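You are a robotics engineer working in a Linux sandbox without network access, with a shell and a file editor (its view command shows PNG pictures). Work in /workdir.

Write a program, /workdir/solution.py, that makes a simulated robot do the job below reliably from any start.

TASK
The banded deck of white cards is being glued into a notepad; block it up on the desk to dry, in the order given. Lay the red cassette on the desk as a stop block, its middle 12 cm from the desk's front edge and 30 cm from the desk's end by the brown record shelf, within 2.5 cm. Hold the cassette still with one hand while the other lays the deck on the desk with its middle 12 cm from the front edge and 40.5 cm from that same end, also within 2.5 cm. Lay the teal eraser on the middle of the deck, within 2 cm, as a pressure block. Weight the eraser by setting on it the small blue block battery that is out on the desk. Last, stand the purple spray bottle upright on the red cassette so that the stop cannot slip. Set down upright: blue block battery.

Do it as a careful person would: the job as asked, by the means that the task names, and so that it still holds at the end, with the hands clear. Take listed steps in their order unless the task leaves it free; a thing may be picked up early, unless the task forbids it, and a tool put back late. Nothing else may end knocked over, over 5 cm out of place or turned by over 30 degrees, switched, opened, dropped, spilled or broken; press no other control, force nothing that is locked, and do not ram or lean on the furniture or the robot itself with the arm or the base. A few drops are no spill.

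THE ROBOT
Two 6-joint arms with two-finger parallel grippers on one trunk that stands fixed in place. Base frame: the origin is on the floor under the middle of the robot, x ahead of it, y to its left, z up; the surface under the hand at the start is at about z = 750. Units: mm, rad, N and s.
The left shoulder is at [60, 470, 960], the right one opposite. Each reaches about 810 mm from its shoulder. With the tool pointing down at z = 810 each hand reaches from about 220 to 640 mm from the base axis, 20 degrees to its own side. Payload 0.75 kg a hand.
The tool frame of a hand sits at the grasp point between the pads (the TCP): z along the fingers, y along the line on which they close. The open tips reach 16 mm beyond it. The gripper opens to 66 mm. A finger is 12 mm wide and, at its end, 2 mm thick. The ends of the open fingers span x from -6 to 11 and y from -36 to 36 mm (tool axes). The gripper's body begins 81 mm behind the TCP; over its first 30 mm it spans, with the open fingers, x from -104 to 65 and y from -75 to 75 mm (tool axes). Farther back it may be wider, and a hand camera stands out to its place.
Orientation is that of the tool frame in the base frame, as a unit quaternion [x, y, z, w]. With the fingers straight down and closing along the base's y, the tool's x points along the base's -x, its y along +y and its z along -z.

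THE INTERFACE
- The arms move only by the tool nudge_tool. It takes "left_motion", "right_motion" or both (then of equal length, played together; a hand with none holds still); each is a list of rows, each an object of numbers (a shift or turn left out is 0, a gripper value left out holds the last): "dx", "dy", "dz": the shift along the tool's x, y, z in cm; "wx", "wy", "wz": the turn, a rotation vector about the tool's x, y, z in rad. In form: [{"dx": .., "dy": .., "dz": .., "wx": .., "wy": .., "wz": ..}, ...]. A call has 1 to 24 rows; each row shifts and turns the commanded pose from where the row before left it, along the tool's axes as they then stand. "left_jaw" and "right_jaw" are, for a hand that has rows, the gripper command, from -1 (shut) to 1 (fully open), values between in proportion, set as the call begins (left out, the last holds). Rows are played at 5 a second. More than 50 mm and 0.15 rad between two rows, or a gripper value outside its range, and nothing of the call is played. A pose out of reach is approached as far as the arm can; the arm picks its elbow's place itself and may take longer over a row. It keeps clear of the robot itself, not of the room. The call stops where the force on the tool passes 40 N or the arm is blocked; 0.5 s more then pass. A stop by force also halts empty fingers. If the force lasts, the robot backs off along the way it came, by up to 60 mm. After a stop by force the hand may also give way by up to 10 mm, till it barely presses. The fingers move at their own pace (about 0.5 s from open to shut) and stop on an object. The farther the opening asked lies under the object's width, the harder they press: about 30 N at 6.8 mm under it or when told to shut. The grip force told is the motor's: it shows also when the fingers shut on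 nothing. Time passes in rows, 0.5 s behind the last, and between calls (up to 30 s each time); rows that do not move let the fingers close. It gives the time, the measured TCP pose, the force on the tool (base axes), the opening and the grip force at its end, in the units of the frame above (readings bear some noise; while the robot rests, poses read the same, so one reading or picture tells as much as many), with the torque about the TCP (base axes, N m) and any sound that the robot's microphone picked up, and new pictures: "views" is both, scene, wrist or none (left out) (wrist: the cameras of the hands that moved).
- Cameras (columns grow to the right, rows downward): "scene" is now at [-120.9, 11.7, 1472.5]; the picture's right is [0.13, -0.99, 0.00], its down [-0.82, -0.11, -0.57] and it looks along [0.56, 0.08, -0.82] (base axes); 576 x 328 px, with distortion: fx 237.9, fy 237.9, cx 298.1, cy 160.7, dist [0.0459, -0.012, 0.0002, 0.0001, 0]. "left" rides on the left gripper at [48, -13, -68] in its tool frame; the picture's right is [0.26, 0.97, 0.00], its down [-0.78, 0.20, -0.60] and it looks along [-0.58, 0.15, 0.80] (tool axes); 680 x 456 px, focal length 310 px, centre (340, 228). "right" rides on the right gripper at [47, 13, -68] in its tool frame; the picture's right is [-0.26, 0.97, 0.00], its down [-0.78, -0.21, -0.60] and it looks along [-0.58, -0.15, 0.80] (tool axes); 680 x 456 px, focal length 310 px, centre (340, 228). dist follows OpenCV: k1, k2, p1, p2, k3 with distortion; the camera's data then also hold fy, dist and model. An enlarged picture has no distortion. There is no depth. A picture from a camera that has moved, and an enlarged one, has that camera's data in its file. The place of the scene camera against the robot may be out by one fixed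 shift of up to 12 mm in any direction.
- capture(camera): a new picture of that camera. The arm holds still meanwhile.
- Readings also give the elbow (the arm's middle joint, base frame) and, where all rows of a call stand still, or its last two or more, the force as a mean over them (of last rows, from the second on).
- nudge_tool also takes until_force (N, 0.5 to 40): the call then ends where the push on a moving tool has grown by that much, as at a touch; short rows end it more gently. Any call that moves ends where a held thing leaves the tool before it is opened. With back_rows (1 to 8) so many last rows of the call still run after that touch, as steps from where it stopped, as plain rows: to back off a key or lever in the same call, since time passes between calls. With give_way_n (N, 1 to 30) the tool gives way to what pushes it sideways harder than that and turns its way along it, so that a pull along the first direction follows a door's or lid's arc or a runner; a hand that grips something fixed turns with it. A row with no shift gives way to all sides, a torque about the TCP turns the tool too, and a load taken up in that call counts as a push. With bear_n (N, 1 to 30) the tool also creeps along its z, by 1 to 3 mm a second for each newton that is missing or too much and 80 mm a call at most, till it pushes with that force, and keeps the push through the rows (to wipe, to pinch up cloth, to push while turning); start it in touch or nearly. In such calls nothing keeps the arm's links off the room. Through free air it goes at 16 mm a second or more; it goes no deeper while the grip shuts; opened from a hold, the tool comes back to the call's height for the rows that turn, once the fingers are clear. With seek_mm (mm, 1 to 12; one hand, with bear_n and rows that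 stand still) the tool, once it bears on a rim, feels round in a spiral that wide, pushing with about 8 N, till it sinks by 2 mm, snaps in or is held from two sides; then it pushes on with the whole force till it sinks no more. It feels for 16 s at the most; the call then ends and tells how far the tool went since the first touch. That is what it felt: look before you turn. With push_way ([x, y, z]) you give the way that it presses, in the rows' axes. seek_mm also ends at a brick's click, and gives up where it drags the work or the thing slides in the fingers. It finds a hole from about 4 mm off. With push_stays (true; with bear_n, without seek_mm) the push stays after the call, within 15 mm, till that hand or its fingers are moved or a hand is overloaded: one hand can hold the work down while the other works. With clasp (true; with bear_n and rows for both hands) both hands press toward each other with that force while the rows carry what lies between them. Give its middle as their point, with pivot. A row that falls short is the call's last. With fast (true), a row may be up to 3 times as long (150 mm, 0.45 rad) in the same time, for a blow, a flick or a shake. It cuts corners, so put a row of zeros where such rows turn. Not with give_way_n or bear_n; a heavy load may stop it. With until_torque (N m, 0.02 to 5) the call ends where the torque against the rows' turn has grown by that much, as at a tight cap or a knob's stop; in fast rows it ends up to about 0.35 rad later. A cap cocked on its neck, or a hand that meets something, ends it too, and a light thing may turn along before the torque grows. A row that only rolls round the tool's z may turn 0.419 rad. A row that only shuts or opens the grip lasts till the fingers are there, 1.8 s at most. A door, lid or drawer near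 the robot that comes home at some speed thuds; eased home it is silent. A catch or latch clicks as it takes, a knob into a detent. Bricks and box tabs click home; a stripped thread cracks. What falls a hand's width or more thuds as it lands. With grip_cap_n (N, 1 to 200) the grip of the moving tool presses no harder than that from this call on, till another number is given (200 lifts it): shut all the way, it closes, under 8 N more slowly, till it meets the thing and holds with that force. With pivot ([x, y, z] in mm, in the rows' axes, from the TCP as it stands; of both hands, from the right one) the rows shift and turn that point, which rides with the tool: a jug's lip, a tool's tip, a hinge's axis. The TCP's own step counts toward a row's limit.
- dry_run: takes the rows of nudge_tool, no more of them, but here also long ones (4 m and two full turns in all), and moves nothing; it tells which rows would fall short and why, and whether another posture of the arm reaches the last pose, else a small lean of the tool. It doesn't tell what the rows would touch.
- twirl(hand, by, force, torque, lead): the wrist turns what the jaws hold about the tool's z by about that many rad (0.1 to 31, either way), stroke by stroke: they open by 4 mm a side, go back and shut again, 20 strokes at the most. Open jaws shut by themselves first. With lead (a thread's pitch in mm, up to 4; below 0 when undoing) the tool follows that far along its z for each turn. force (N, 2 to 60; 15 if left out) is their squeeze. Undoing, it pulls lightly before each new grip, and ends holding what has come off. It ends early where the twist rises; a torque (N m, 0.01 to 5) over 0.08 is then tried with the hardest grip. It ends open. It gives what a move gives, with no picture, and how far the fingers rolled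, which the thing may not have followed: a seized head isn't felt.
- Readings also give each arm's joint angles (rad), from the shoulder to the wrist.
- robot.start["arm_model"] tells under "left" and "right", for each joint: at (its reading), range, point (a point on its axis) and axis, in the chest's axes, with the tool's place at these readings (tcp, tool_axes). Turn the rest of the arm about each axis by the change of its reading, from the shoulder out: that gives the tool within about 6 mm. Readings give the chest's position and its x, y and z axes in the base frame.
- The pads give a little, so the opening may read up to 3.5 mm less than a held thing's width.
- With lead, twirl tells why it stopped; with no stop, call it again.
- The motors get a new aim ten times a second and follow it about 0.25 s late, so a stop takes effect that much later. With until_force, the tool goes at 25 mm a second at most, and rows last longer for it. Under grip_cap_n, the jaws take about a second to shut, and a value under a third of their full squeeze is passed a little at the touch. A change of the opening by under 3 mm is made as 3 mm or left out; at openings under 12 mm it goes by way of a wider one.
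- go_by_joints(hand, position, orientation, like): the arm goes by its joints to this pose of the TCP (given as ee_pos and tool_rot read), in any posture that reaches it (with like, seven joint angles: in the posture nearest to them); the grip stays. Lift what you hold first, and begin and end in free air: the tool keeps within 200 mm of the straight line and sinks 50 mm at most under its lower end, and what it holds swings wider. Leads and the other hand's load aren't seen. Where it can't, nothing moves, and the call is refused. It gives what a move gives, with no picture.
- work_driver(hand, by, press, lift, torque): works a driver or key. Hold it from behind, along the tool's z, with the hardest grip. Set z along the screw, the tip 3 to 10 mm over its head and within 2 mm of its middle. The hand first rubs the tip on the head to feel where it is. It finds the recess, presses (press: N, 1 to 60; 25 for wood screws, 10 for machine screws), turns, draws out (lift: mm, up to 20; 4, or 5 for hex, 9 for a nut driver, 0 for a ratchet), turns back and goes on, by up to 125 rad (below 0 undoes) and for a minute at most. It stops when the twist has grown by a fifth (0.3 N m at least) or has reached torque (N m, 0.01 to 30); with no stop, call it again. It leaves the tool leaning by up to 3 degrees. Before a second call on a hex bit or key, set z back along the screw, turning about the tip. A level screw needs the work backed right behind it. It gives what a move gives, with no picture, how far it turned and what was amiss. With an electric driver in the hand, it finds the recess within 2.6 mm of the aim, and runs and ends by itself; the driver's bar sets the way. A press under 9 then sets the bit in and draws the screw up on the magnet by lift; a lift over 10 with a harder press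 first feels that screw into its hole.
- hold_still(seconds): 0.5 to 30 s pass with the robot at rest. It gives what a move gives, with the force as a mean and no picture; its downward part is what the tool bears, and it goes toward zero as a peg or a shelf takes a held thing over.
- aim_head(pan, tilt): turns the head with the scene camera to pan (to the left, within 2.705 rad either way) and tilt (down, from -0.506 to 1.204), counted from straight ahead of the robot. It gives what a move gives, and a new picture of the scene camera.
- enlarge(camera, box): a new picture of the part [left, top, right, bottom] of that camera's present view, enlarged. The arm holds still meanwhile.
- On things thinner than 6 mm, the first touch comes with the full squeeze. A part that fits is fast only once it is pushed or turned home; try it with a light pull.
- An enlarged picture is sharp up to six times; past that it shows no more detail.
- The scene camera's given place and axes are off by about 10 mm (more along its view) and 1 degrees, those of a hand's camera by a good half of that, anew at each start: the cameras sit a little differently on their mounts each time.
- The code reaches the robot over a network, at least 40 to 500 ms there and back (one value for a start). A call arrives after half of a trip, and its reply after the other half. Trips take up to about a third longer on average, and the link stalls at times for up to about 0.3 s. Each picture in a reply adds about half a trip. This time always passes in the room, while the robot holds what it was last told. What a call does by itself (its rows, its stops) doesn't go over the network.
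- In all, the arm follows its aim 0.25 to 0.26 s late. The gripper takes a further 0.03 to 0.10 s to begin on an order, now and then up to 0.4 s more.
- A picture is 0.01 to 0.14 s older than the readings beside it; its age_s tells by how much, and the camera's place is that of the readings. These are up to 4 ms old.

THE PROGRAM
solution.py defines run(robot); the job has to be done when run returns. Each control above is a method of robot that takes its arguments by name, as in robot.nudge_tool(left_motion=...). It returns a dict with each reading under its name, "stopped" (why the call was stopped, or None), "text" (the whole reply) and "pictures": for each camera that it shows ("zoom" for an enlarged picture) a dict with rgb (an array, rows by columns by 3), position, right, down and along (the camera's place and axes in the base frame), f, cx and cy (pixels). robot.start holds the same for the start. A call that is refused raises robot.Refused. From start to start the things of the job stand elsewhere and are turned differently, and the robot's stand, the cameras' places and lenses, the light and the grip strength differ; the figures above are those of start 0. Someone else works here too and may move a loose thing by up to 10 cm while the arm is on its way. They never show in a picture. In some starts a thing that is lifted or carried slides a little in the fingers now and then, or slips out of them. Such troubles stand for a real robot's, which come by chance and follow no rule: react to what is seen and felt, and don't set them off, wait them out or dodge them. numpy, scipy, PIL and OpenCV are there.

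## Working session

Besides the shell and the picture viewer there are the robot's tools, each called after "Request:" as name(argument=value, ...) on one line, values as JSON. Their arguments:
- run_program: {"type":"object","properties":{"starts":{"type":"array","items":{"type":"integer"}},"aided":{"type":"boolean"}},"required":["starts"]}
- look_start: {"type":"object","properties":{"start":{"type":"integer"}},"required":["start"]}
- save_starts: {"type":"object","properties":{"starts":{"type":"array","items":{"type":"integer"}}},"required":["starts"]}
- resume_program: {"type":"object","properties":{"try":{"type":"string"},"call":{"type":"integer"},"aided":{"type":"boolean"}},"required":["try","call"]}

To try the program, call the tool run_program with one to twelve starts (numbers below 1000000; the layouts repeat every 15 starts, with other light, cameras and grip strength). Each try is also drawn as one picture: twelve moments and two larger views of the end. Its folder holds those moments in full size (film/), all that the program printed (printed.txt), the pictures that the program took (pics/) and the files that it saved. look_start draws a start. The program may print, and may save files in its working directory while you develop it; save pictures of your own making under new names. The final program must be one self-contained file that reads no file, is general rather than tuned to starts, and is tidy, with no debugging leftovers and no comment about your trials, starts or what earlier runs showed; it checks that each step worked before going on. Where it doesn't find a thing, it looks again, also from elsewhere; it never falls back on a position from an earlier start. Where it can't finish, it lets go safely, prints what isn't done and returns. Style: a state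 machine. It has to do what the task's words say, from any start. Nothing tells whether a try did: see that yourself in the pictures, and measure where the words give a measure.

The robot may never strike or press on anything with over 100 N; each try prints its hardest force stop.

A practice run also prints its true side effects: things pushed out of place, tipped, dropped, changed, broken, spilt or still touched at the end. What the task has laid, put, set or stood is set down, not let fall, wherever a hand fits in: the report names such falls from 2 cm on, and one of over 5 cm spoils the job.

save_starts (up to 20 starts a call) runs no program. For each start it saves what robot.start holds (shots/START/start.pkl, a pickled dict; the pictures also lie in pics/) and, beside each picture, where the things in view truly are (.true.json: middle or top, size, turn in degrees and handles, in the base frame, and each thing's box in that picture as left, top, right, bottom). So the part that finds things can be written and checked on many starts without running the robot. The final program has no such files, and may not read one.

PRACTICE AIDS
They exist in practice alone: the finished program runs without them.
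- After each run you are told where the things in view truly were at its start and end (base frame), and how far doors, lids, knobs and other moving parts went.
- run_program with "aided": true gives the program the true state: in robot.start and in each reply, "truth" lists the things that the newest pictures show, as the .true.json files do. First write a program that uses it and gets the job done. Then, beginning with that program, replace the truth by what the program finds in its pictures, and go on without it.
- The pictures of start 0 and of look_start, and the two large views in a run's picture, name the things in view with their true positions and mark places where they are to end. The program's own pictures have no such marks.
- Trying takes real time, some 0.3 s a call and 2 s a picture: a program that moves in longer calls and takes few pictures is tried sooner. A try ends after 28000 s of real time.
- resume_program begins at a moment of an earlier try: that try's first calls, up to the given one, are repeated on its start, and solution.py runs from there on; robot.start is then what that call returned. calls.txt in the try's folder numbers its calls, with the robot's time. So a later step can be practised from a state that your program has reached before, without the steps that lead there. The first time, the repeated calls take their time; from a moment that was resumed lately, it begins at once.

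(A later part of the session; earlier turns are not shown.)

View /workdir/view/w.png

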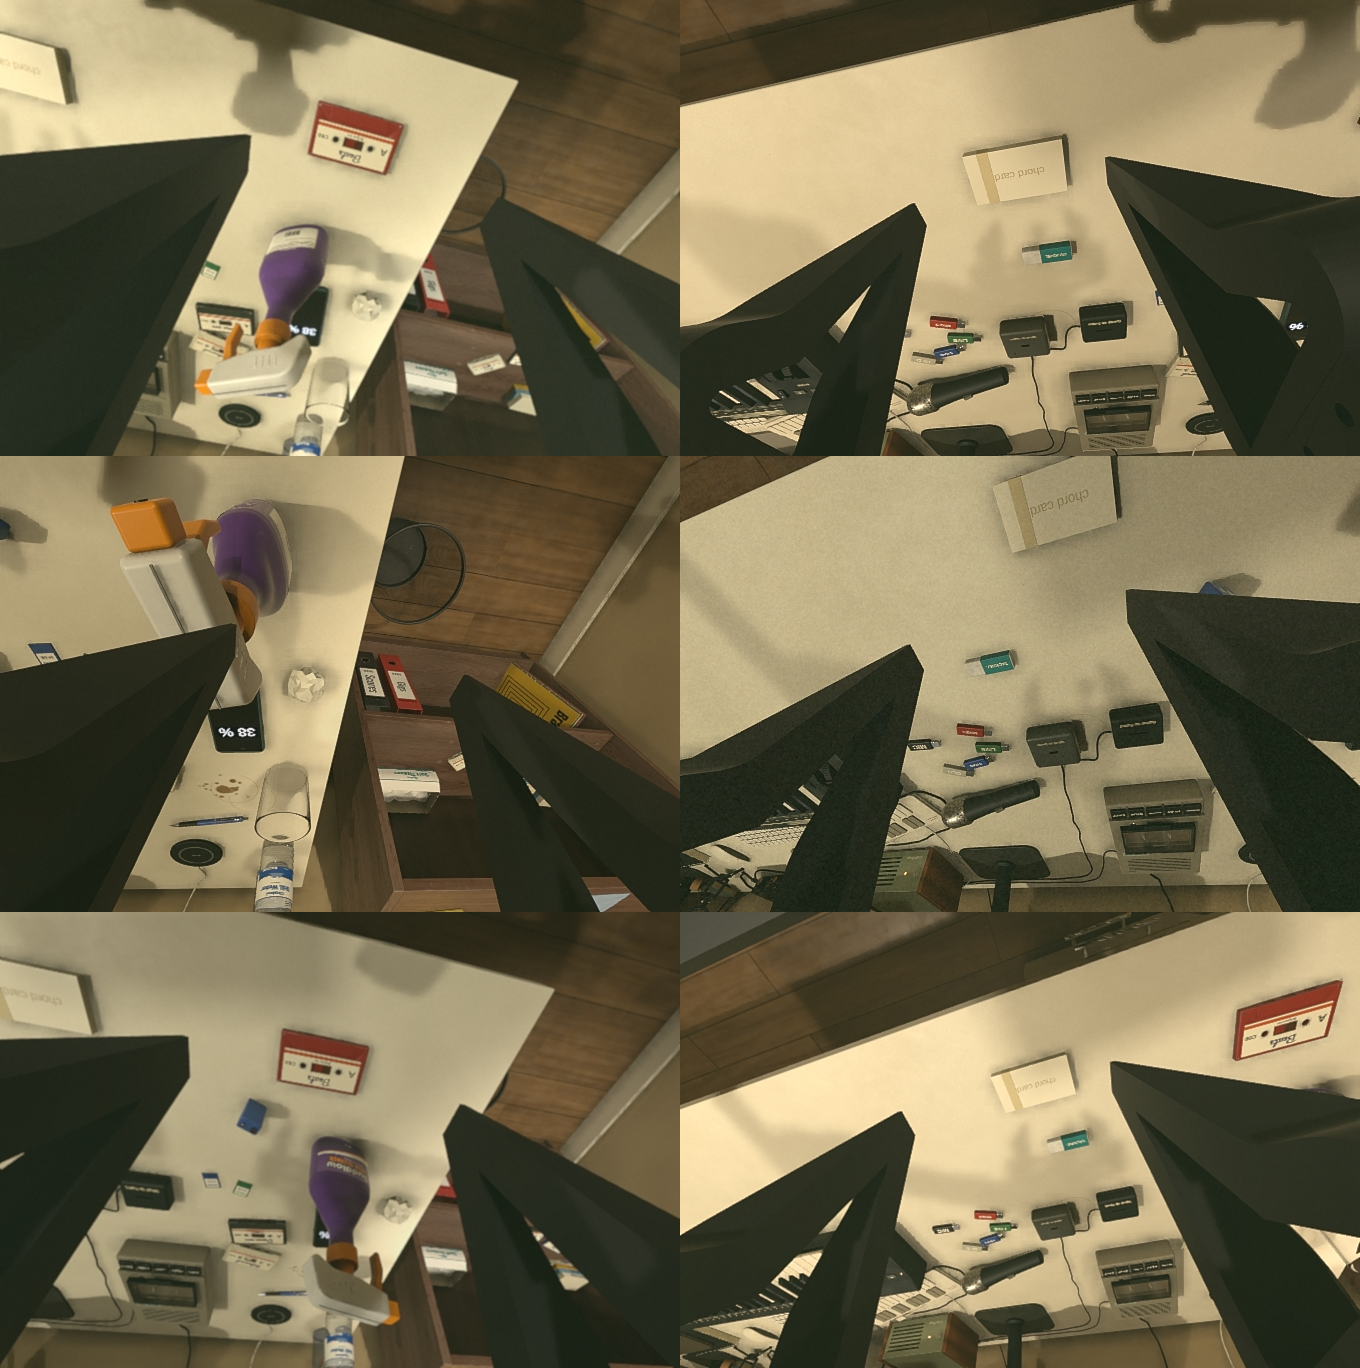

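```bash
cd /workdir; mkdir -p dev; cat > dev/base.py <<'E'
import pickle, math, numpy as np
from scipy.spatial.transform import Rotation as Rot
LOG=[]
def rec(tag,r):
    LOG.append((tag,r)); return r
def dump():
    pickle.dump(LOG,open('log.pkl','wb'))
def Rz(a): return Rot.from_euler('z',a,degrees=True).as_matrix()
def Ry(a): return Rot.from_euler('y',a,degrees=True).as_matrix()
def Rx(a): return Rot.from_euler('x',a,degrees=True).as_matrix()
DOWN=np.diag([-1.,1,-1])
class Arm:
    def __init__(s,robot,side):
        s.robot=robot; s.side=side; s.read(robot.start); s.cp=s.p.copy(); s.cR=s.R.copy()
    def read(s,r):
        s.p=np.array(r[s.side+'_ee_pos'],float); s.R=Rot.from_quat(r[s.side+'_tool_rot']).as_matrix(); s.r=r
    def rows(s,p,R,step=35,turn=.12,n=None):
        d=np.array(p,float)-s.cp; w=Rot.from_matrix(s.cR.T@R).as_rotvec()
        n=n or max(1,math.ceil(np.linalg.norm(d)/step),math.ceil(np.linalg.norm(w)/turn))
        out=[]
        for i in range(n):
            t=s.cR.T@d/n/10
            out.append(dict(dx=t[0],dy=t[1],dz=t[2],wx=w[0]/n,wy=w[1]/n,wz=w[2]/n))
            s.cR=s.cR@Rot.from_rotvec(w/n).as_matrix()
        s.cp=np.array(p,float)
        return [{k:float(v) for k,v in o.items()} for o in out]
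    def go(s,p,R=None,tag='',rest=1,step=35,**kw):
        R=s.cR if R is None else R
        rows=s.rows(p,R,step)+[{}]*rest
        while len(rows)>24:
            s.robot.nudge_tool(**{s.side+'_motion':rows[:24]}); rows=rows[24:]
        if 'jaw' in kw: kw[s.side+'_jaw']=kw.pop('jaw')
        r=s.robot.nudge_tool(**{s.side+'_motion':rows},**kw)
        s.read(r); r['cmd']=(s.side,s.cp.copy(),s.cR.copy()); rec(tag,r)
        e=np.degrees(Rot.from_matrix(s.R@s.cR.T).as_rotvec())
        print(tag,s.side,'t',r['t'],'cmd',s.cp.round(1),'err',(s.p-s.cp).round(1),e.round(2),'F',r[s.side+'_ft_force'],'gap',r[s.side+'_finger_gap'],r['stopped'])
        return r
E
cat dev/base.py > solution.py; cat >> solution.py <<'E'
def run(robot):
    L=Arm(robot,'left'); R=Arm(robot,'right')
    rec('start',robot.start)
    print(robot.start.keys())
    r=L.go([330,250,1100],DOWN,'l0',views='wrist'); print(r['text'])
    for j in (0.5,0,-0.5,-1,1):
        L.go(L.cp,None,'jaw',rest=4,jaw=j,views='wrist')
    r=R.go([330,-300,1100],DOWN,'r0',views='wrist')
    r=rec('head',robot.aim_head(pan=0.0,tilt=0.97)); print(r['text'])
    r=rec('zoom',robot.enlarge(camera='scene',box=[190,100,400,220])); print(r['text']); print({k:(v if k!='rgb' else v.shape) for k,v in r['pictures']['zoom'].items()})
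    r=rec('zoom',robot.enlarge(camera='left',box=[200,100,500,250])); print(r['text']); print({k:(v if k!='rgb' else v.shape) for k,v in r['pictures']['zoom'].items()})
    for p,yaw in (([330,-150,950],0),([330,-150,950],45),([330,-150,950],90),([330,-150,950],-45),([330,-150,950],-90),([280,-100,900],-90),([280,-100,850],-90),([280,-100,850],0),([280,-100,850],90),([430,-100,900],90),([430,-100,900],0),([430,-250,900],0),([330,-300,1000],0)):
        R.go(p,Rz(yaw)@DOWN,'r',views='both' if yaw==90 else 'wrist')
    print(robot.dry_run(left_motion=[dict(dz=60)])['text'])
    dump()
E
```

```text
(no output)
```

Request:
run_program(starts=[0], aided=true)

```text
start 0: the program ran to its end; ended at 53 s after 24 calls; force stops 0; side effects: none; picture: runs/002_start0/film.png
truly, at the start (base frame, mm): cassette middle [261.0, 133.0, 755.0], turned -90.0 degrees; desk front top [345.0, -700.0, 750.0], turned -90.0 degrees; banded card deck middle [268.0, -119.0, 755.0], turned -90.0 degrees; eraser middle [336.0, -198.0, 756.0], turned -90.0 degrees; block battery middle [476.0, -23.0, 774.0], turned 59.0 degrees; desk cleaner bottle middle [369.0, 183.0, 862.0], turned 48.0 degrees; desk cleaner bottle trigger middle [349.0, 160.0, 930.0], turned to -0.0 degrees (shut 0.0, open 20.0); card reader middle [585.0, -100.0, 763.0], turned -90.0 degrees; memory card middle [556.0, -9.0, 751.0], turned -80.0 degrees; usb dock middle [600.0, -220.0, 764.0], turned -90.0 degrees; memory card middle [566.0, 38.0, 751.0], turned -105.0 degrees; reader cord middle [633.0, -167.0, 754.0]; usb stick middle [555.0, -334.0, 754.0], turned -20.0 degrees; crumpled paper ball middle [551.0, 291.0, 770.0], turned -90.0 degrees; usb stick middle [597.0, -320.0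, 754.0], turned -12.0 degrees
truly, at the end (base frame, mm): cassette middle [261.0, 133.0, 755.0], turned -90.0 degrees; desk front top [345.0, -700.0, 750.0], turned -90.0 degrees; banded card deck middle [268.0, -119.0, 755.0], turned -90.0 degrees; eraser middle [336.0, -198.0, 756.0], turned -90.0 degrees; block battery middle [476.0, -23.0, 774.0], turned 59.0 degrees; desk cleaner bottle middle [369.0, 183.0, 862.0], turned 48.0 degrees; desk cleaner bottle trigger middle [349.0, 160.0, 930.0], turned to -0.0 degrees (shut 0.0, open 20.0); usb stick middle [555.0, -334.0, 754.0], turned -20.0 degrees; usb stick middle [597.0, -320.0, 754.0], turned -12.0 degrees; usb dock middle [600.0, -220.0, 764.0], turned -90.0 degrees; microphone receiver middle [569.0, -430.0, 754.0], turned -5.0 degrees; usb stick middle [628.0, -355.0, 754.0], turned 10.0 degrees; card reader middle [585.0, -100.0, 763.0], turned -90.0 degrees; crumpled paper ball middle [551.0, 291.0, 770.0], turned -90.0 degrees; usb stick middle [645.0, -401.0, 754.0], turned -28.0 degrees; reader cord middle [633.0, -167.0, 754.0]
truly, parts that move: desk cleaner bottle trigger turns from 0 (shut) to 20 (open) degrees: -0 at the start, -0 to -0 on the way, -0 at the end; tape forward key slides from 0 (shut) to 2 (open) mm: -0 at the start, -0 to -0 on the way, -0 at the end
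0.2
right_joint angles: [0.562, -0.12, 0.0, 1.58, 0.009, 1.689, 0.562]
right_elbow: [80.3, -458.0, 1265.2]
chest position: [0.1, 0.0, 960.0]
chest axes: [[1.0, 0.0, 0.0], [0.0, 1.0, 0.0], [0.0, 0.0, 1.0]]
head pan, tilt: [0.002, 0.97]
2.73 times; it has an f, cx and cy of its own
{'position': array([-1.2010e+02,  1.0000e-01,  1.4725e+03]), 'right': array([ 0.001, -1.   ,  0.   ]), 'down': array([-8.249e-01, -8.000e-04, -5.653e-01]), 'along': array([ 5.653e-01,  5.000e-04, -8.249e-01]), 'f': 648.9, 'cx': 296.1, 'cy': 164.9, 'age_s': 0.095, 'rgb': (326, 576, 3)}
2.27 times; it has an f, cx and cy of its own
{'position': array([ 283.3,  235. , 1161.9]), 'right': array([-0.2563,  0.9666,  0.005 ]), 'down': array([0.782 , 0.2045, 0.5888]), 'along': array([ 0.5681,  0.1549, -0.8083]), 'f': 703.0, 'cx': 317.3, 'cy': 348.1, 'age_s': 0.089, 'rgb': (456, 680, 3)}
r right t 18.9 cmd [ 330. -150.  950.] err [-4.1 -1.7  2.4] [0.34 0.   0.  ] F [-7.4, -11.9, -1.2] gap 66.0 None
r right t 21.3 cmd [ 330. -150.  950.] err [-0.7 -0.7  3.4] [ 0.3  -0.12 -0.08] F [-1.7, -1.3, 1.4] gap 66.0 None
r right t 23.8 cmd [ 330. -150.  950.] err [-0.1 -0.2  3.5] [ 0.32 -0.32 -0.65] F [-6.0, -5.8, -1.3] gap 66.0 None
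r right t 28.9 cmd [ 330. -150.  950.] err [ 0.4 -0.3  3.3] [ 0.34 -0.39  0.08] F [-5.5, -9.4, -2.8] gap 66.0 None
r right t 31.3 cmd [ 330. -150.  950.] err [-0.2  0.   2.7] [ 0.32 -0.16  0.32] F [-6.1, -6.7, -2.5] gap 66.0 None
r right t 32.9 cmd [ 280. -100.  900.] err [ 1.2 -0.6  6.4] [ 0.65 -0.49  0.08] F [2.2, 1.3, 5.3] gap 66.0 None
r right t 34.4 cmd [ 280. -100.  850.] err [1.2 1.9 7.1] [ 0.65 -0.49  0.08] F [1.9, 2.2, 5.4] gap 66.0 None
r right t 38.2 cmd [ 280. -100.  850.] err [0.9 0.6 5. ] [ 0.46 -0.57 -0.23] F [-4.8, -9.0, 1.8] gap 66.0 None
r right t 42.0 cmd [ 280. -100.  850.] err [1.  0.5 4.6] [ 0.4  -0.57 -0.4 ] F [-2.7, -4.6, 2.4] gap 66.0 None
r right t 44.1 cmd [ 430. -100.  900.] err [-4.3 -1.3  3.8] [ 0.24 -0.41 -0.16] F [-16.1, -15.3, -2.6] gap 66.0 None
r right t 48.1 cmd [ 430. -100.  900.] err [-0.1 -0.3  3.1] [ 0.11 -0.11  0.23] F [-5.6, -5.4, 0.7] gap 66.0 None
r right t 50.1 cmd [ 430. -250.  900.] err [-1.   2.3 -7.6] [-0.57  1.03  0.  ] F [15.8, 9.8, -1.9] gap 66.0 None
r right t 52.1 cmd [ 330. -300. 1000.] err [ 2.9 -0.1 -2.5] [0.34 0.34 0.11] F [12.5, 6.5, 0.1] gap 66.0 None
left hand would fall short: row 1 (row 1: joint 2 at its end (1 is at the shoulder); short by 7.0 mm and 0.0 rad; no clear posture reaches the last pose from here)
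```

```bash
cd /workdir; ls runs/002_start0 runs/002_start0/pics | head -70 | tr '\n' ' '; head -32 runs/002_start0/printed.txt; head -5 runs/002_start0/calls.txt
```

```text
runs/002_start0: calls.txt film film.png log.pkl pics printed.txt solution.py  runs/002_start0/pics: 000_left.json 000_left.png 000_right.json 000_right.png 000_scene.json 000_scene.png 001_left.json 001_left.png 002_left.json 002_left.png 003_left.json 003_left.png 005_left.json 005_left.png 006_left.json 006_left.png 007_left.json 007_left.png 009_right.json 009_right.png 010_scene.json 010_scene.png 011_zoom.json 011_zoom.png 012_zoom.json 012_zoom.png 013_right.json 013_right.png 014_right.json 014_right.png 016_right.json 016_right.png 016_scene.json 016_scene.png 017_right.json 017_right.png 019_right.json 019_right.png 020_right.json 020_right.png 021_right.json 021_right.png 023_right.json 023_right.png 024_right.json 024_right.png 024_scene.json 024_scene.png 025_right.json 025_right.png 025_scene.json 025_scene.png 026_right.json 026_right.png 027_right.json 027_right.png 029_right.json 029_right.png dict_keys(['stopped', 'text', 't', 'left_ee_pos', 'left_tool_rot', 'left_ft_force', 'left_torque', 'left_finger_gap', 'left_gripper_force', 'left_joint angles', 'left_elbow', 'right_ee_pos', 'right_tool_rot', 'right_ft_force', 'right_torque', 'right_finger_gap', 'right_gripper_force', 'right_joint angles', 'right_elbow', 'chest position', 'chest axes', 'head pan, tilt', 'truth', 'pictures', 'arm_model'])
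l0 left t 1.5 cmd [ 330.  250. 1100.] err [-0.1 -1.8 -6. ] [0.46 0.69 0.11] F [11.3, -10.2, 6.7] gap 66.0 None
t: 1.5
left_ee_pos: [329.9, 248.2, 1094.0]
left_tool_rot: [-0.001, 1.0, 0.004, -0.006]
left_ft_force: [11.3, -10.2, 6.7]
left_torque: [0.22, 0.24, 0.02]
left_finger_gap: 66.0
left_gripper_force: 0.1
left_joint angles: [0.688, -0.017, 0.0, 1.478, 0.002, 1.696, 0.688]
left_elbow: [102.0, 436.0, 1260.9]
right_ee_pos: [331.8, -124.4, 1042.3]
right_tool_rot: [-0.001, 1.0, -0.005, -0.004]
right_ft_force: [3.1, 2.9, 3.4]
right_torque: [-0.24, 0.2, 0.03]
right_finger_gap: 66.0
right_gripper_force: 0.0
right_joint angles: [0.904, 0.29, 0.0, 1.243, 0.0, 1.623, 0.902]
right_elbow: [148.0, -358.0, 1230.8]
left joints allow a turn about the tool's z of: [3.665, -2.269]
chest position: [0.1, 0.0, 960.0]
chest axes: [[1.0, 0.0, 0.0], [0.0, 1.0, 0.0], [0.0, 0.0, 1.0]]
head pan, tilt: [0.134, 0.97]
jaw left t 3.5 cmd [ 330.  250. 1100.] err [-0.1 -1.6 -5.8] [0.46 0.69 0.11] F [10.9, -9.3, 6.3] gap 50.0 None
jaw left t 5.5 cmd [ 330.  250. 1100.] err [ 0.3 -0.6 -5.8] [0.34 0.8  0.11] F [4.8, -4.9, 0.8] gap 33.0 None
jaw left t 7.5 cmd [ 330.  250. 1100.] err [ 0.3 -0.5 -5.7] [0.34 0.69 0.11] F [10.6, -9.2, 6.6] gap 17.0 None
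jaw left t 9.6 cmd [ 330.  250. 1100.] err [ 0.4 -0.6 -6.3] [0.23 0.57 0.11] F [8.5, -7.0, 4.4] gap 0.0 None
jaw left t 12.2 cmd [ 330.  250. 1100.] err [ 0.4 -0.8 -6.3] [0.11 0.57 0.  ] F [-0.9, 1.9, -1.7] gap 66.0 None
r0 right t 14.4 cmd [ 330. -300. 1100.] err [ 0.   2.3 -1.7] [ 0.11  0.57 -0.  ] F [11.3, 8.7, 7.8] gap 66.0 None
t: 15.9
left_ee_pos: [330.3, 249.3, 1093.8]
left_tool_rot: [0.0, 1.0, 0.002, -0.005]
1 1.5 s nudge_tool
2 3.5 s nudge_tool
3 5.5 s nudge_tool
4 7.5 s nudge_tool
5 9.6 s nudge_tool
```

View /workdir/runs/002_start0/film.png

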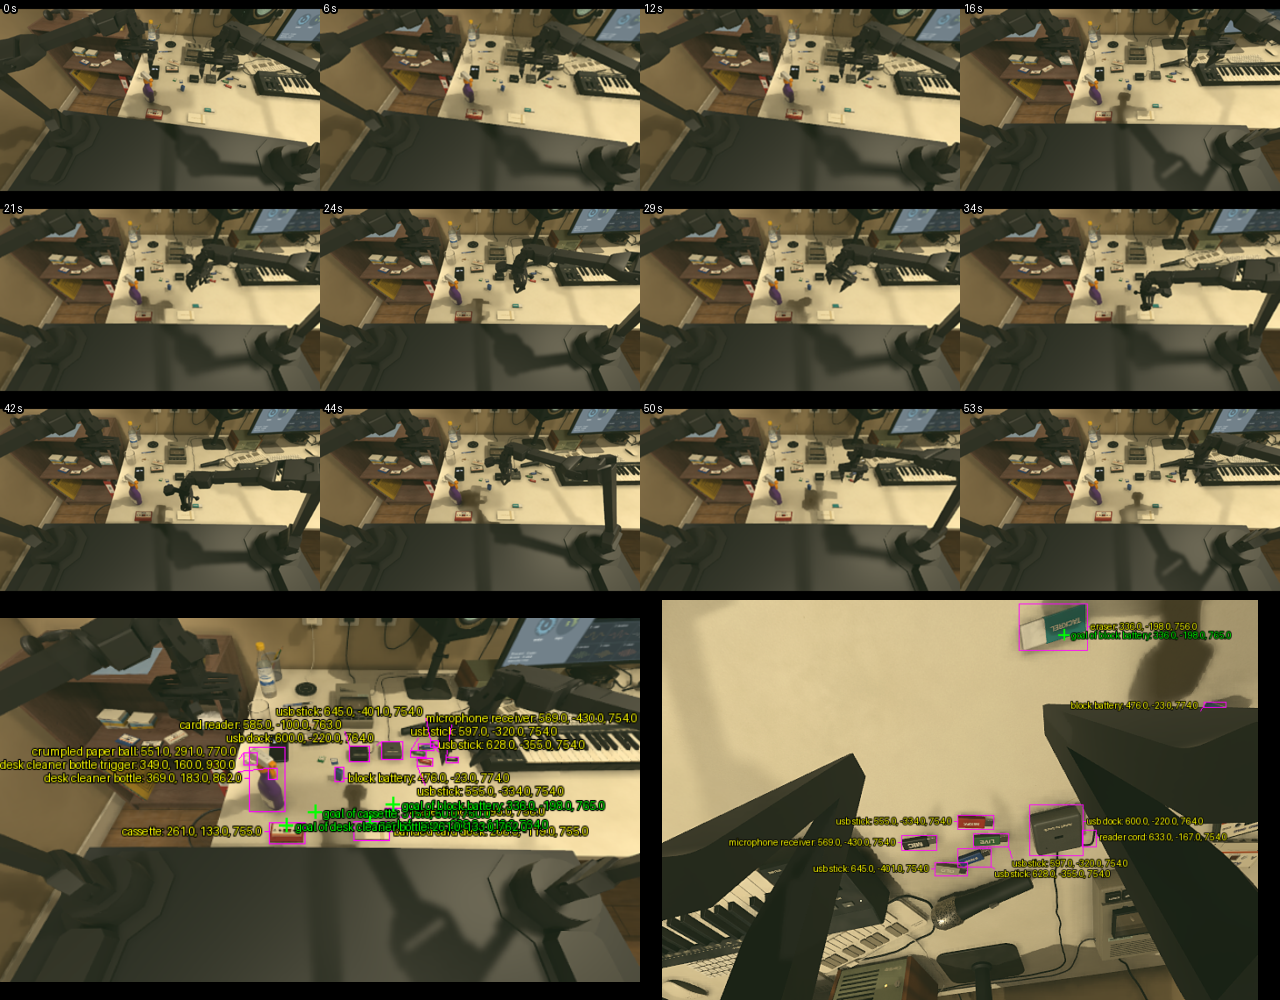

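```bash
cd /workdir; cat > dev/util.py <<'E'
import pickle, numpy as np, cv2
from scipy.spatial.transform import Rotation as Rot
def camRT(p):
    return np.array([p['right'],p['down'],p['along']]).T, np.array(p['position'],float)
def proj(p,X,R=None,T=None):
    if R is None: R,T=camRT(p)
    c=(np.asarray(X,float)-T)@R
    x=c[...,:2]/c[...,2:]
    if 'dist' in p:
        r2=(x**2).sum(-1,keepdims=True); x=x*(1+p['dist'][0]*r2+p['dist'][1]*r2**2)
    return x*p['f']+[p['cx'],p['cy']]
def corners(t):
    s=np.array(t['size'])/2; a=np.radians(t['yaw']); Rm=np.array([[np.cos(a),-np.sin(a),0],[np.sin(a),np.cos(a),0],[0,0,1]])
    return np.array([[i,j,k] for k in(-1,1) for i,j in((-1,-1),(1,-1),(1,1),(-1,1))])*s@Rm.T+t['centre']
EDG=[(0,1),(1,2),(2,3),(3,0),(4,5),(5,6),(6,7),(7,4),(0,4),(1,5),(2,6),(3,7)]
def drawbox(im,uv,col=(0,255,0),sc=1):
    if np.abs(uv).max()>5000: return
    for a,b in EDG: cv2.line(im,tuple((uv[a]*sc*16).astype(int)),tuple((uv[b]*sc*16).astype(int)),col,1,cv2.LINE_AA,4)
def grid(ims,n,size=None):
    size=size or ims[0].shape[1::-1]
    ims=[cv2.resize(i,size,interpolation=cv2.INTER_AREA) for i in ims]
    while len(ims)%n: ims.append(ims[0]*0)
    return np.vstack([np.hstack(ims[i:i+n]) for i in range(0,len(ims),n)])
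JOB=['cassette','banded card deck','eraser','block battery','desk cleaner bottle']
E
cat > /tmp/a.py <<'E'
import sys; sys.path.insert(0,'dev')
from util import *
L=pickle.load(open('runs/002_start0/log.pkl','rb'))
T={t['name']:t for t in L[0][1]['truth']} if isinstance(L[0][1]['truth'],list) else None
print(type(L[0][1]['truth']), L[-1][1]['truth'][:3] if T else L[0][1]['truth'].keys())
ims=[]
for tag,r in L:
    if tag in('r',):
        p=r['pictures']['right']; im=p['rgb'][:,:,::-1].copy()
        for n in JOB+['card reader','usb dock']: drawbox(im,proj(p,corners(T[n])))
        ims.append(im)
cv2.imwrite('view/w.png',grid(ims[:12],3,(600,402)))
ims=[]
for tag,r in L:
    if tag in('zoom','jaw'):
        p=list(r['pictures'].values())[0]; im=p['rgb'][:,:,::-1].copy()
        if tag=='zoom':
            for n in JOB+['card reader','usb dock']: drawbox(im,proj(p,corners(T[n])))
        ims.append(im)
cv2.imwrite('view/w2.png',grid(ims[1:],3,(600,402)))
E
python3 /tmp/a.py
```

```text
<class 'list'> [{'name': 'cassette', 'centre': [261.0, 133.0, 755.0], 'size': [100.0, 64.0, 10.0], 'yaw': -90.0, 'tilt': 0, 'foot_top_z': [750.0, 759.0]}, {'name': 'desk front', 'top': [345.0, -700.0, 750.0], 'size': [1960.0, 260.0], 'yaw': -90.0}, {'name': 'banded card deck', 'centre': [268.0, -119.0, 755.0], 'size': [100.0, 58.0, 11.0], 'yaw': -90.0, 'tilt': 0, 'foot_top_z': [750.0, 761.0]}]
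```

View /workdir/view/w.png

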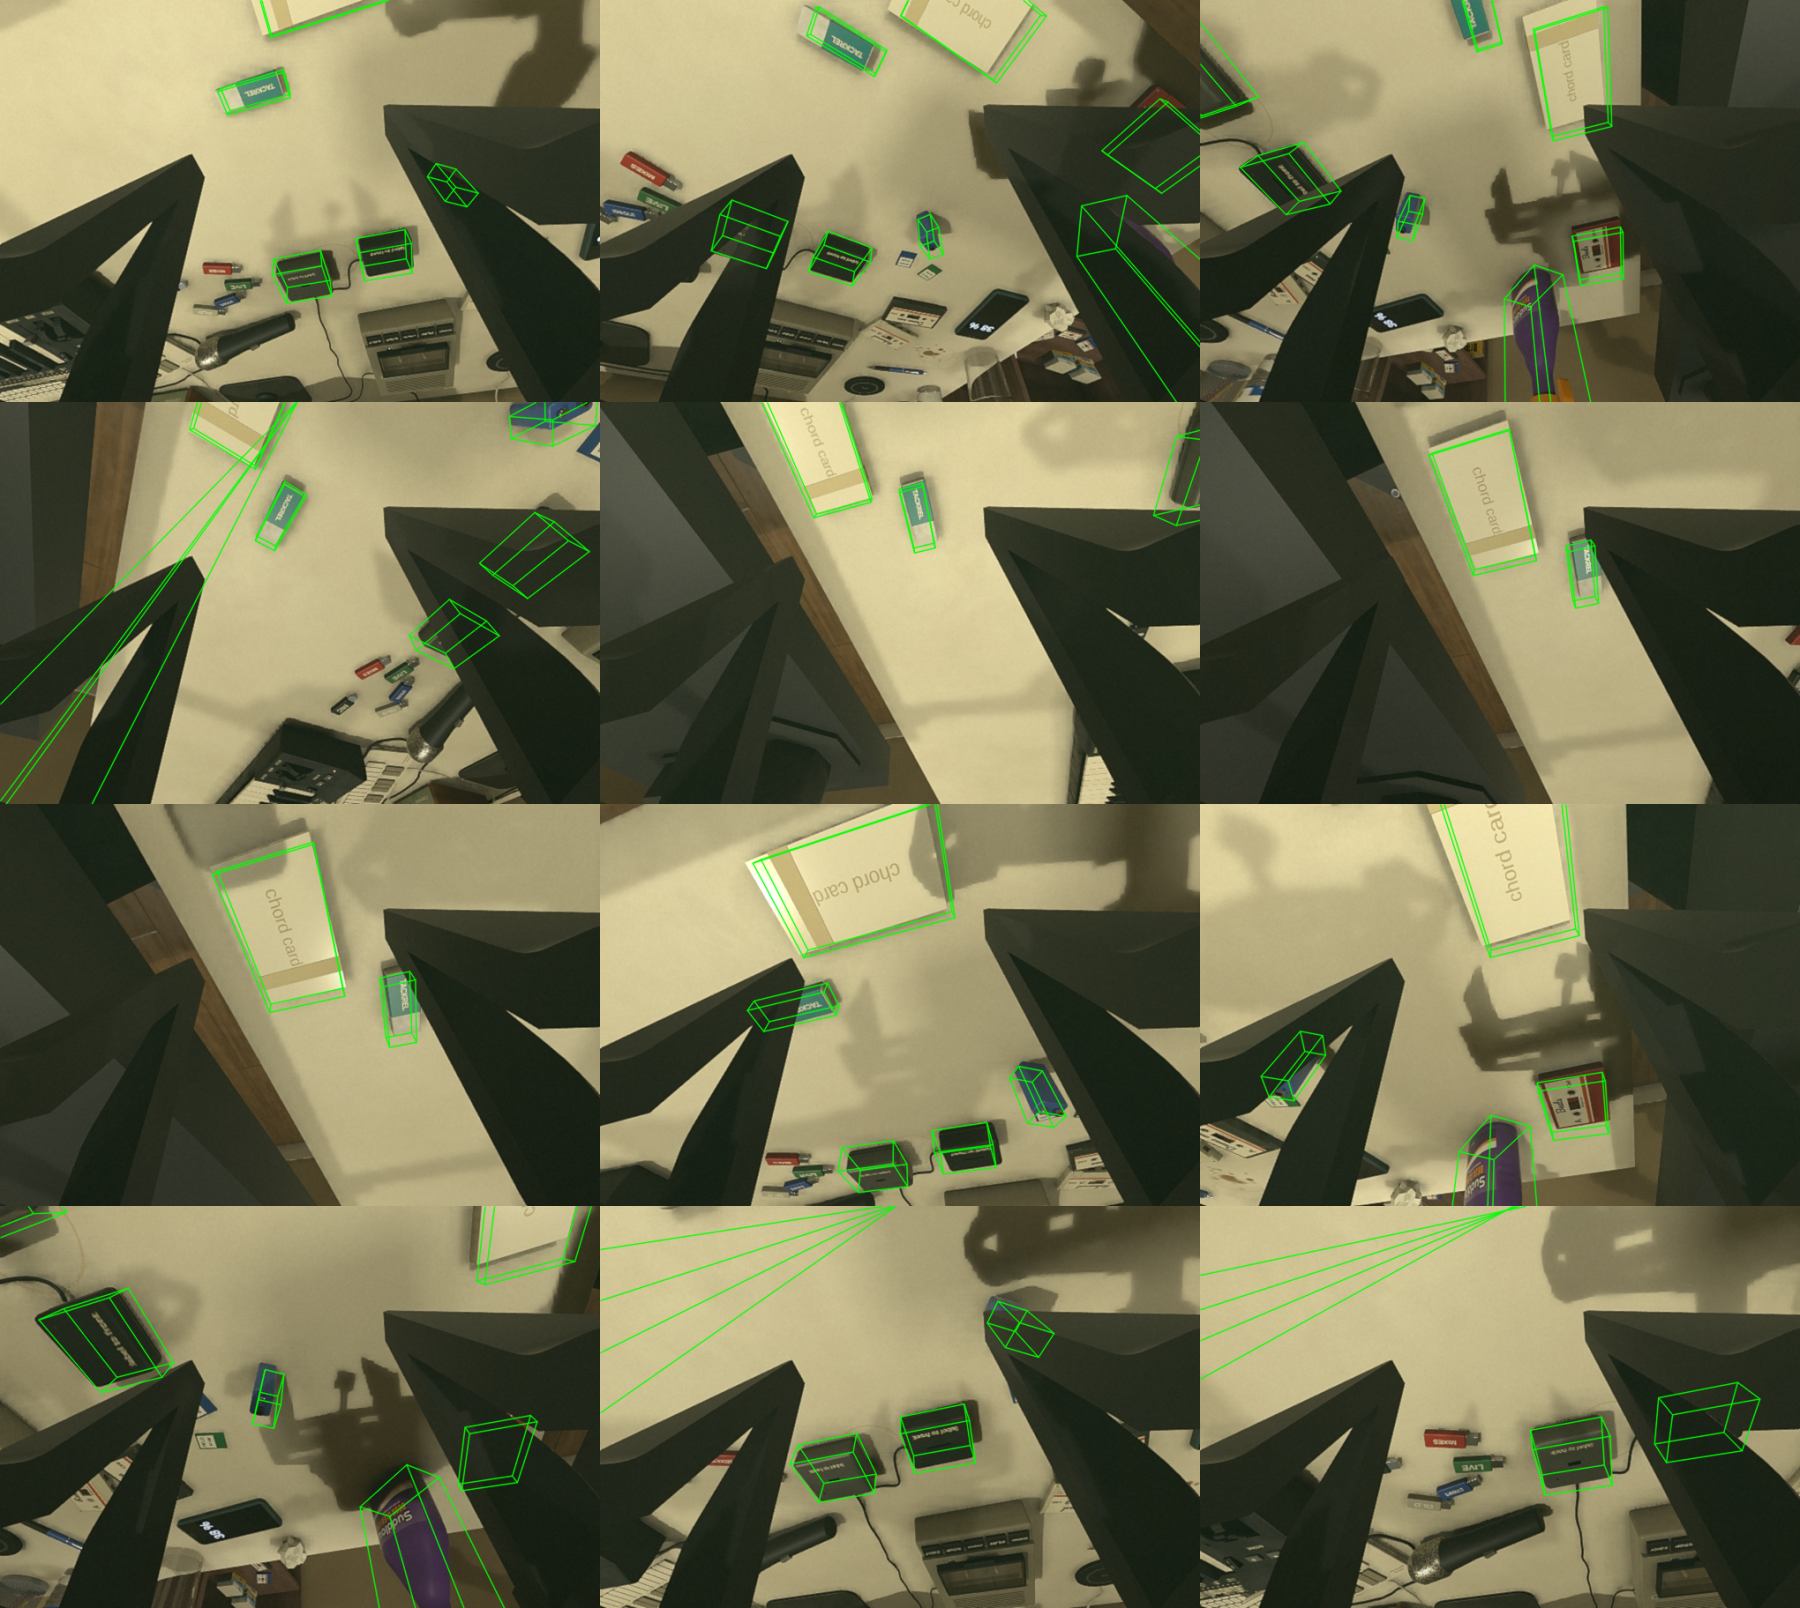

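View /workdir/view/w2.png

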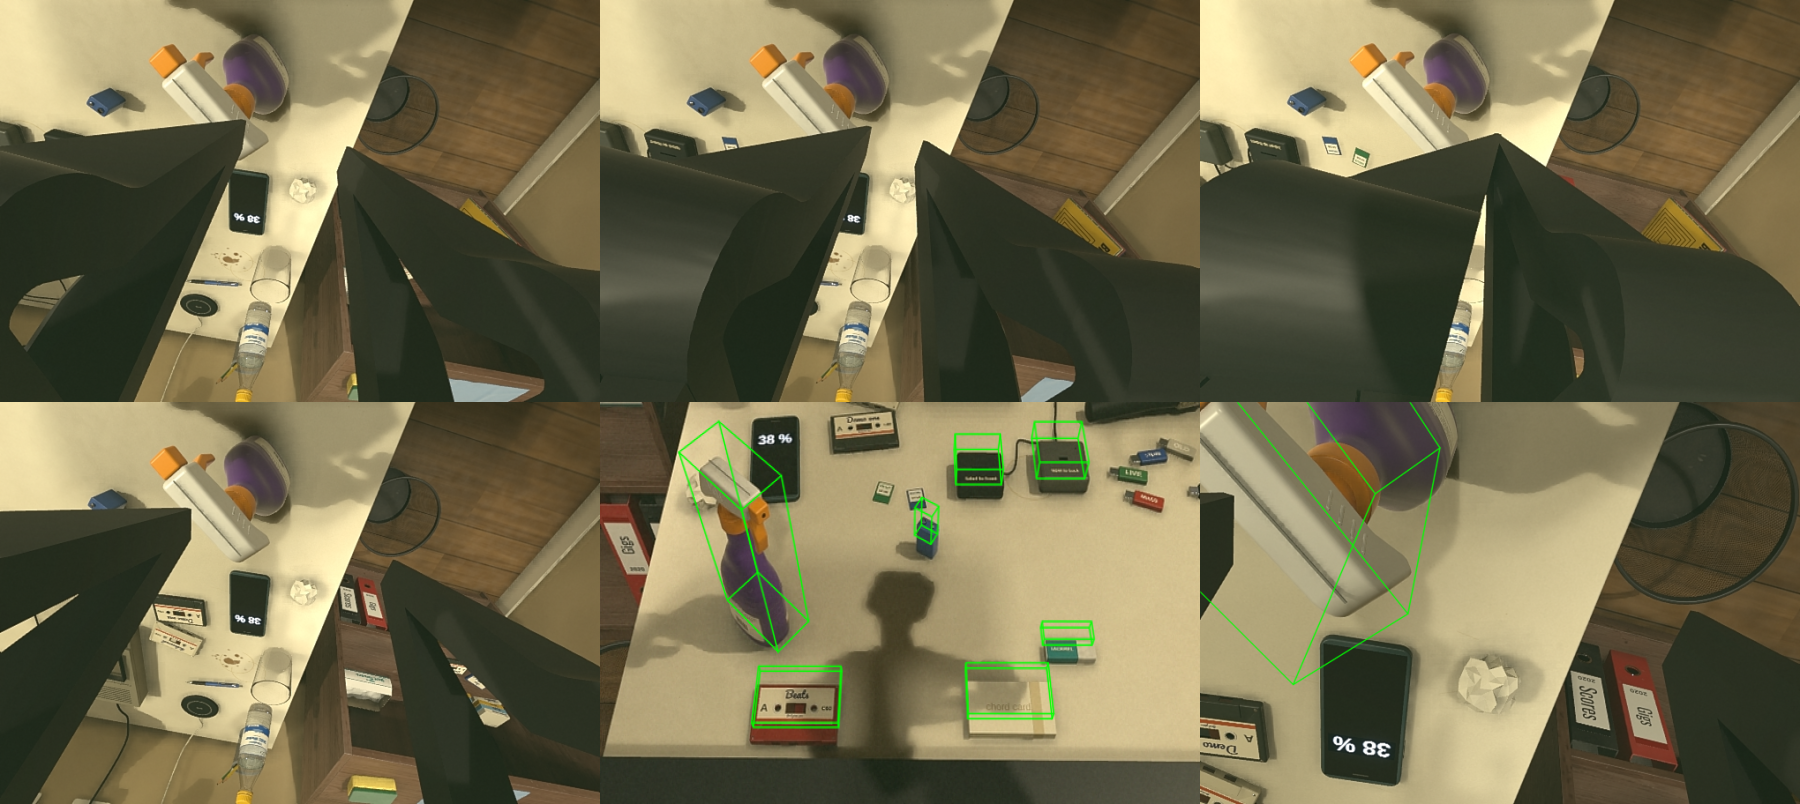

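```bash
cd /workdir; cat > /tmp/a.py <<'E'
import sys,json; sys.path.insert(0,'dev')
from util import *
from scipy.optimize import least_squares
np.set_printoptions(suppress=True,linewidth=200)
for s in range(20):
    d=pickle.load(open(f'shots/{s}/start.pkl','rb'))
    out=f'{s:2d}'
    for c in ['scene','left','right']:
        p=d['pictures'][c]; H,W=p['rgb'].shape[:2]
        th=[t for t in json.load(open(f'shots/{s}/pics/000_{c}.true.json'))['things'] if 'box' in t and 'size' in t and 'centre' in t and t['name'] in ('cassette','banded card deck','eraser','block battery','card reader','usb dock','mobile phone','usb stick','memory card')]
        for t in th:
            if t['tilt']==90: t['size']=[t['size'][0],t['size'][2],t['size'][1]]
        R0,T0=camRT(p)
        def res(x):
            R=Rot.from_rotvec(np.radians(x[:3])).as_matrix()@R0; o=[]
            for t in th:
                uv=proj(p,corners(t),R,T0+x[3:]); b=np.r_[uv.min(0),uv.max(0)]; bb=np.array(t['box'],float)+[0,0,.0,.0]
                ok=(bb>1)&(bb<[W-2,H-2,W-2,H-2]); o+=list((b-bb)*ok)
            return np.r_[o,x[:3]/6,x[3:]/15]
        x=np.zeros(6)
        for fs in (10,3,1): x=least_squares(res,x,loss='cauchy',f_scale=fs).x
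        r=res(x)[:-6]
        out+=f' | {c[0]} n{len(th):2d} rot{x[:3].round(1)} pos{x[3:].round(0)} m{np.median(np.abs(r)) if len(r) else 0:.1f}'
    print(out)
E
python3 /tmp/a.py
```

```text
 0 | s n10 rot[-0.  -1.5  0.2] pos[  2.   3. -11.] m0.4 | l n 4 rot[-2.6 -0.8 -0.5] pos[ 1. -3.  2.] m0.3 | r n 8 rot[ 0.4  2.3 -1.6] pos[16.  5. 11.] m1.0
 1 | s n 8 rot[ 1.3  0.7 -0.2] pos[ 1. -3. -6.] m0.4 | l n 3 rot[-3.6  2.8 -0.1] pos[  5. -12.  -2.] m0.2 | r n 6 rot[-0.3 -0.3  4. ] pos[-10.   3.   5.] m0.4
 2 | s n 4 rot[ 0.7  0.2 -0.7] pos[-5.  9.  3.] m0.5 | l n 3 rot[-0.8 -0.5  2.8] pos[-14.  -5.  14.] m0.1 | r n 3 rot[ 0.  -0.3  2.1] pos[-6.  7.  7.] m0.2
 3 | s n11 rot[-0.2  0.5  0.2] pos[-12.   1.   2.] m0.3 | l n 6 rot[-1.3  3.7 -0.5] pos[21. -4. -3.] m0.4 | r n 8 rot[-1.8  4.5 -4.3] pos[22. 11. 21.] m1.0
 4 | s n10 rot[ 0.2 -0.7  0. ] pos[-0. -7. -0.] m0.2 | l n 3 rot[ 5.   2.8 -3.5] pos[ 13. -11.  -5.] m0.3 | r n 8 rot[-5.4 -0.9 -2.1] pos[ 5.  6. -6.] m0.9
 5 | s n 9 rot[ 0.1 -0.8  0.2] pos[-3.  1. -2.] m0.4 | l n 5 rot[-0.7  3.5  1.8] pos[-1. -2. 16.] m0.6 | r n 6 rot[-3.  -2.1 -1.9] pos[-5.  9.  6.] m0.4
 6 | s n12 rot[-0.2 -0.5  1.1] pos[ 2.  0. -6.] m0.4 | l n 4 rot[0.8 3.4 2.1] pos[ 4. -4.  8.] m0.3 | r n 7 rot[-0.7  1.6  1.3] pos[12. 15. -1.] m1.2
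 7 | s n 4 rot[0.6 0.1 0.5] pos[-1.  2. -2.] m0.2 | l n 3 rot[ 2.  -1.3 -3.2] pos[  5.   4. -15.] m0.1 | r n 3 rot[-0.8 -1.2 -3.4] pos[-1. 10. -0.] m0.4
 8 | s n 8 rot[0.1 0.9 0. ] pos[-0. -6. -6.] m0.2 | l n 4 rot[ 1.2  3.2 -2.9] pos[5. 5. 9.] m0.3 | r n 6 rot[-1.1 -0.2  0.9] pos[ 11. -10.  19.] m0.6
 9 | s n 6 rot[-1.1  0.4 -0.9] pos[-4.  4.  3.] m0.3 | l n 6 rot[ 0.4 -1.3  0. ] pos[  2. -12.   5.] m0.5 | r n 4 rot[-2.1 -4.  -0.8] pos[-3. 11. -9.] m0.2
10 | s n 6 rot[ 0.5 -0.2 -0.8] pos[ -2.  -0. -11.] m0.3 | l n 4 rot[ 3.  -1.8  1.7] pos[ 2. -6. -2.] m0.4 | r n 4 rot[-2.3  0.5 -4.9] pos[-2.  7. -6.] m0.2
11 | s n 7 rot[ 0.6 -0.1  1.2] pos[ 2.  6. -8.] m0.2 | l n 5 rot[-4.4  0.5  0.2] pos[ -6. -11.   9.] m0.3 | r n 6 rot[-1.6  0.8  3.6] pos[ 23. -13.   7.] m0.3
12 | s n11 rot[-0.3  0.4  0.6] pos[ 0.  1. -6.] m0.5 | l n 4 rot[ 2.3 -0.3 -3.9] pos[ 1.  8. 13.] m0.4 | r n 9 rot[-3.  -6.   1.6] pos[  4.   5. -15.] m0.7
13 | s n12 rot[-0.7  1.4 -1.1] pos[12.  4. -1.] m0.4 | l n 7 rot[-4.   6.2  2.4] pos[ 5. -5. 21.] m0.8 | r n 9 rot[-0.3 -0.5  3.1] pos[-4. -5.  4.] m0.5
14 | s n10 rot[ 0.1 -0.7 -0.2] pos[  4. -13.   0.] m0.4 | l n 6 rot[3.  0.8 2.6] pos[ 3. -1.  7.] m0.5 | r n 7 rot[-3.  -0.5  6.5] pos[-3.  7.  9.] m0.5
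15 | s n 7 rot[0.2 0.4 0.5] pos[ 4. -3. -7.] m0.2 | l n 5 rot[-2.2 -0.3 -0.5] pos[-7. -5. 12.] m0.2 | r n 6 rot[10.5  7.2 -1.9] pos[ 49. -65.   7.] m1.1
16 | s n 7 rot[ 0.5 -0.4 -0.3] pos[-16.  -1.   7.] m0.3 | l n 5 rot[-4.6  2.5  0.6] pos[ 2. -5.  5.] m0.4 | r n 4 rot[-1.  -1.   3.7] pos[-8.  4. -2.] m0.4
17 | s n 4 rot[ 1.1 -0.3  0.1] pos[-13.   1.   2.] m0.3 | l n 2 rot[-0.   1.4  3. ] pos[-2. -5. -1.] m0.1 | r n 4 rot[0.1 0.  1.1] pos[ 8.  3. -3.] m0.3
18 | s n 7 rot[ 0.   1.  -1.8] pos[-11.   0.  -4.] m0.2 | l n 5 rot[-0.2  3.5 -1.5] pos[ 12. -11.  17.] m0.4 | r n 5 rot[-1.1 -0.8 -4.6] pos[ 6. 11. -8.] m0.4
19 | s n10 rot[-0.6 -0.2 -0.1] pos[-3. -1. -2.] m0.2 | l n 3 rot[ 5.3 -0.1 -3.2] pos[-8. -4. 10.] m0.1 | r n 7 rot[-4.  -0.7 -2.5] pos[-7.  6.  1.] m0.8
```

```bash
cd /workdir; cat dev/base.py > solution.py; cat >> solution.py <<'E'
def run(robot):
    L=Arm(robot,'left'); R=Arm(robot,'right')
    rec('start',robot.start)
    L.go([300,450,1100],DOWN,'l0')
    R.go([330,-200,1050],DOWN,'r0')
    r=rec('head',robot.aim_head(pan=-0.3,tilt=0.8))
    c=r['pictures']['scene']; C=c['position']
    P=np.array([300,-30,1060.])
    ray=P+[0,-80,0]-C; ray/=np.linalg.norm(ray)
    z=np.array([0,1.,0]); z-=ray*(z@ray); z/=np.linalg.norm(z)
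    for k,(x,y) in enumerate(((-ray,None),(None,ray),(ray,None))):
        if x is None: x=np.cross(y,z)
        else: y=np.cross(z,x)
        R.go(P,np.array([x,y,z]).T,'g')
        rec('zoom',robot.enlarge(camera='scene',box=[200,100,420,225]))
    dump()
E
```

```text
(no output)
```

Request:
run_program(starts=[2], aided=true)

```text
start 2: the program ran to its end; ended at 18 s after 9 calls; force stops 0; side effects: none; picture: runs/003_start2/film.png
truly, at the start (base frame, mm): cassette middle [374.0, 153.0, 755.0], turned -90.0 degrees; desk front top [445.0, -750.0, 750.0], turned -90.0 degrees; banded card deck middle [352.0, -179.0, 755.0], turned -90.0 degrees; eraser middle [505.0, -286.0, 756.0], turned -90.0 degrees; block battery middle [510.0, -74.0, 774.0], turned -170.0 degrees; desk cleaner bottle middle [488.0, 131.0, 862.0], turned -58.0 degrees; desk cleaner bottle trigger middle [471.0, 157.0, 930.0], turned to -0.0 degrees (shut 0.0, open 20.0); crumpled paper ball middle [651.0, 241.0, 770.0], turned -90.0 degrees
truly, at the end (base frame, mm): cassette middle [374.0, 153.0, 755.0], turned -90.0 degrees; desk front top [445.0, -750.0, 750.0], turned -90.0 degrees; banded card deck middle [352.0, -179.0, 755.0], turned -90.0 degrees; eraser middle [505.0, -286.0, 756.0], turned -90.0 degrees; block battery middle [510.0, -74.0, 774.0], turned -170.0 degrees; desk cleaner bottle middle [488.0, 131.0, 862.0], turned -58.0 degrees; desk cleaner bottle trigger middle [471.0, 157.0, 930.0], turned to -0.0 degrees (shut 0.0, open 20.0)
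truly, parts that move: desk cleaner bottle trigger turns from 0 (shut) to 20 (open) degrees: -0 at the start, -0 to -0 on the way, -0 at the end
l0 left t 3.1 cmd [ 300.  450. 1100.] err [ 1.1  0.5 -4. ] [-0.57  0.46 -0.  ] F [10.7, -1.2, 7.4] gap 65.9 None
r0 right t 4.4 cmd [ 330. -200. 1050.] err [-0.9 -1.5  7.4] [ 0.46 -0.46  0.11] F [1.1, 2.2, 7.0] gap 65.9 None
g right t 9.5 cmd [ 300.  -30. 1060.] err [ 2.1 -1.9  7.6] [ 0.37 -0.62 -0.35] F [2.2, 1.2, 7.1] gap 65.9 None
g right t 13.5 cmd [ 300.  -30. 1060.] err [ 0.1 -0.7  4.6] [ 0.22 -0.93  0.12] F [0.4, -1.0, 2.6] gap 65.9 None
g right t 17.4 cmd [ 300.  -30. 1060.] err [ 0.5 -0.5  4.6] [ 0.07 -4.19  0.14] F [2.6, 1.6, 4.4] gap 65.9 None
```

```bash
cd /workdir; cat > /tmp/a.py <<'E'
import sys,glob; sys.path.insert(0,'dev')
from util import *
L=pickle.load(open(sorted(glob.glob('runs/*'))[-1]+'/log.pkl','rb'))
ims=[]
for tag,r in L:
    if tag=='zoom':
        p=r['pictures']['zoom']; im=p['rgb'][:,:,::-1].copy()
        im=(255*(im/255.)**.55).astype(np.uint8)
        sc=1.6; im=cv2.resize(im,None,fx=sc,fy=sc,interpolation=cv2.INTER_CUBIC)
        P=np.array(r['right_ee_pos']); R=Rot.from_quat(r['right_tool_rot']).as_matrix()
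        ray=P-p['position']; a=0 if abs(ray@R[:,0])<abs(ray@R[:,1]) else 1
        for u in range(-120,121,20):
            for z in range(-240,21,20):
                uv=proj(p,P+R[:,a]*u+R[:,2]*z)*sc
                cv2.circle(im,tuple(uv.astype(int)),2 if u%100==0 and z%100==0 else 1,(0,0,255) if u==0 else (0,255,0) if u>0 else (255,0,0),-1)
        ims.append(im)
cv2.imwrite('view/w.png',grid(ims,2))
E
python3 /tmp/a.py
```

```text
Traceback (most recent call last):
  File "/tmp/a.py", line 10, in <module>
    P=np.array(r['right_ee_pos']); R=Rot.from_quat(r['right_tool_rot']).as_matrix()
               ~^^^^^^^^^^^^^^^^
KeyError: 'right_ee_pos'
```

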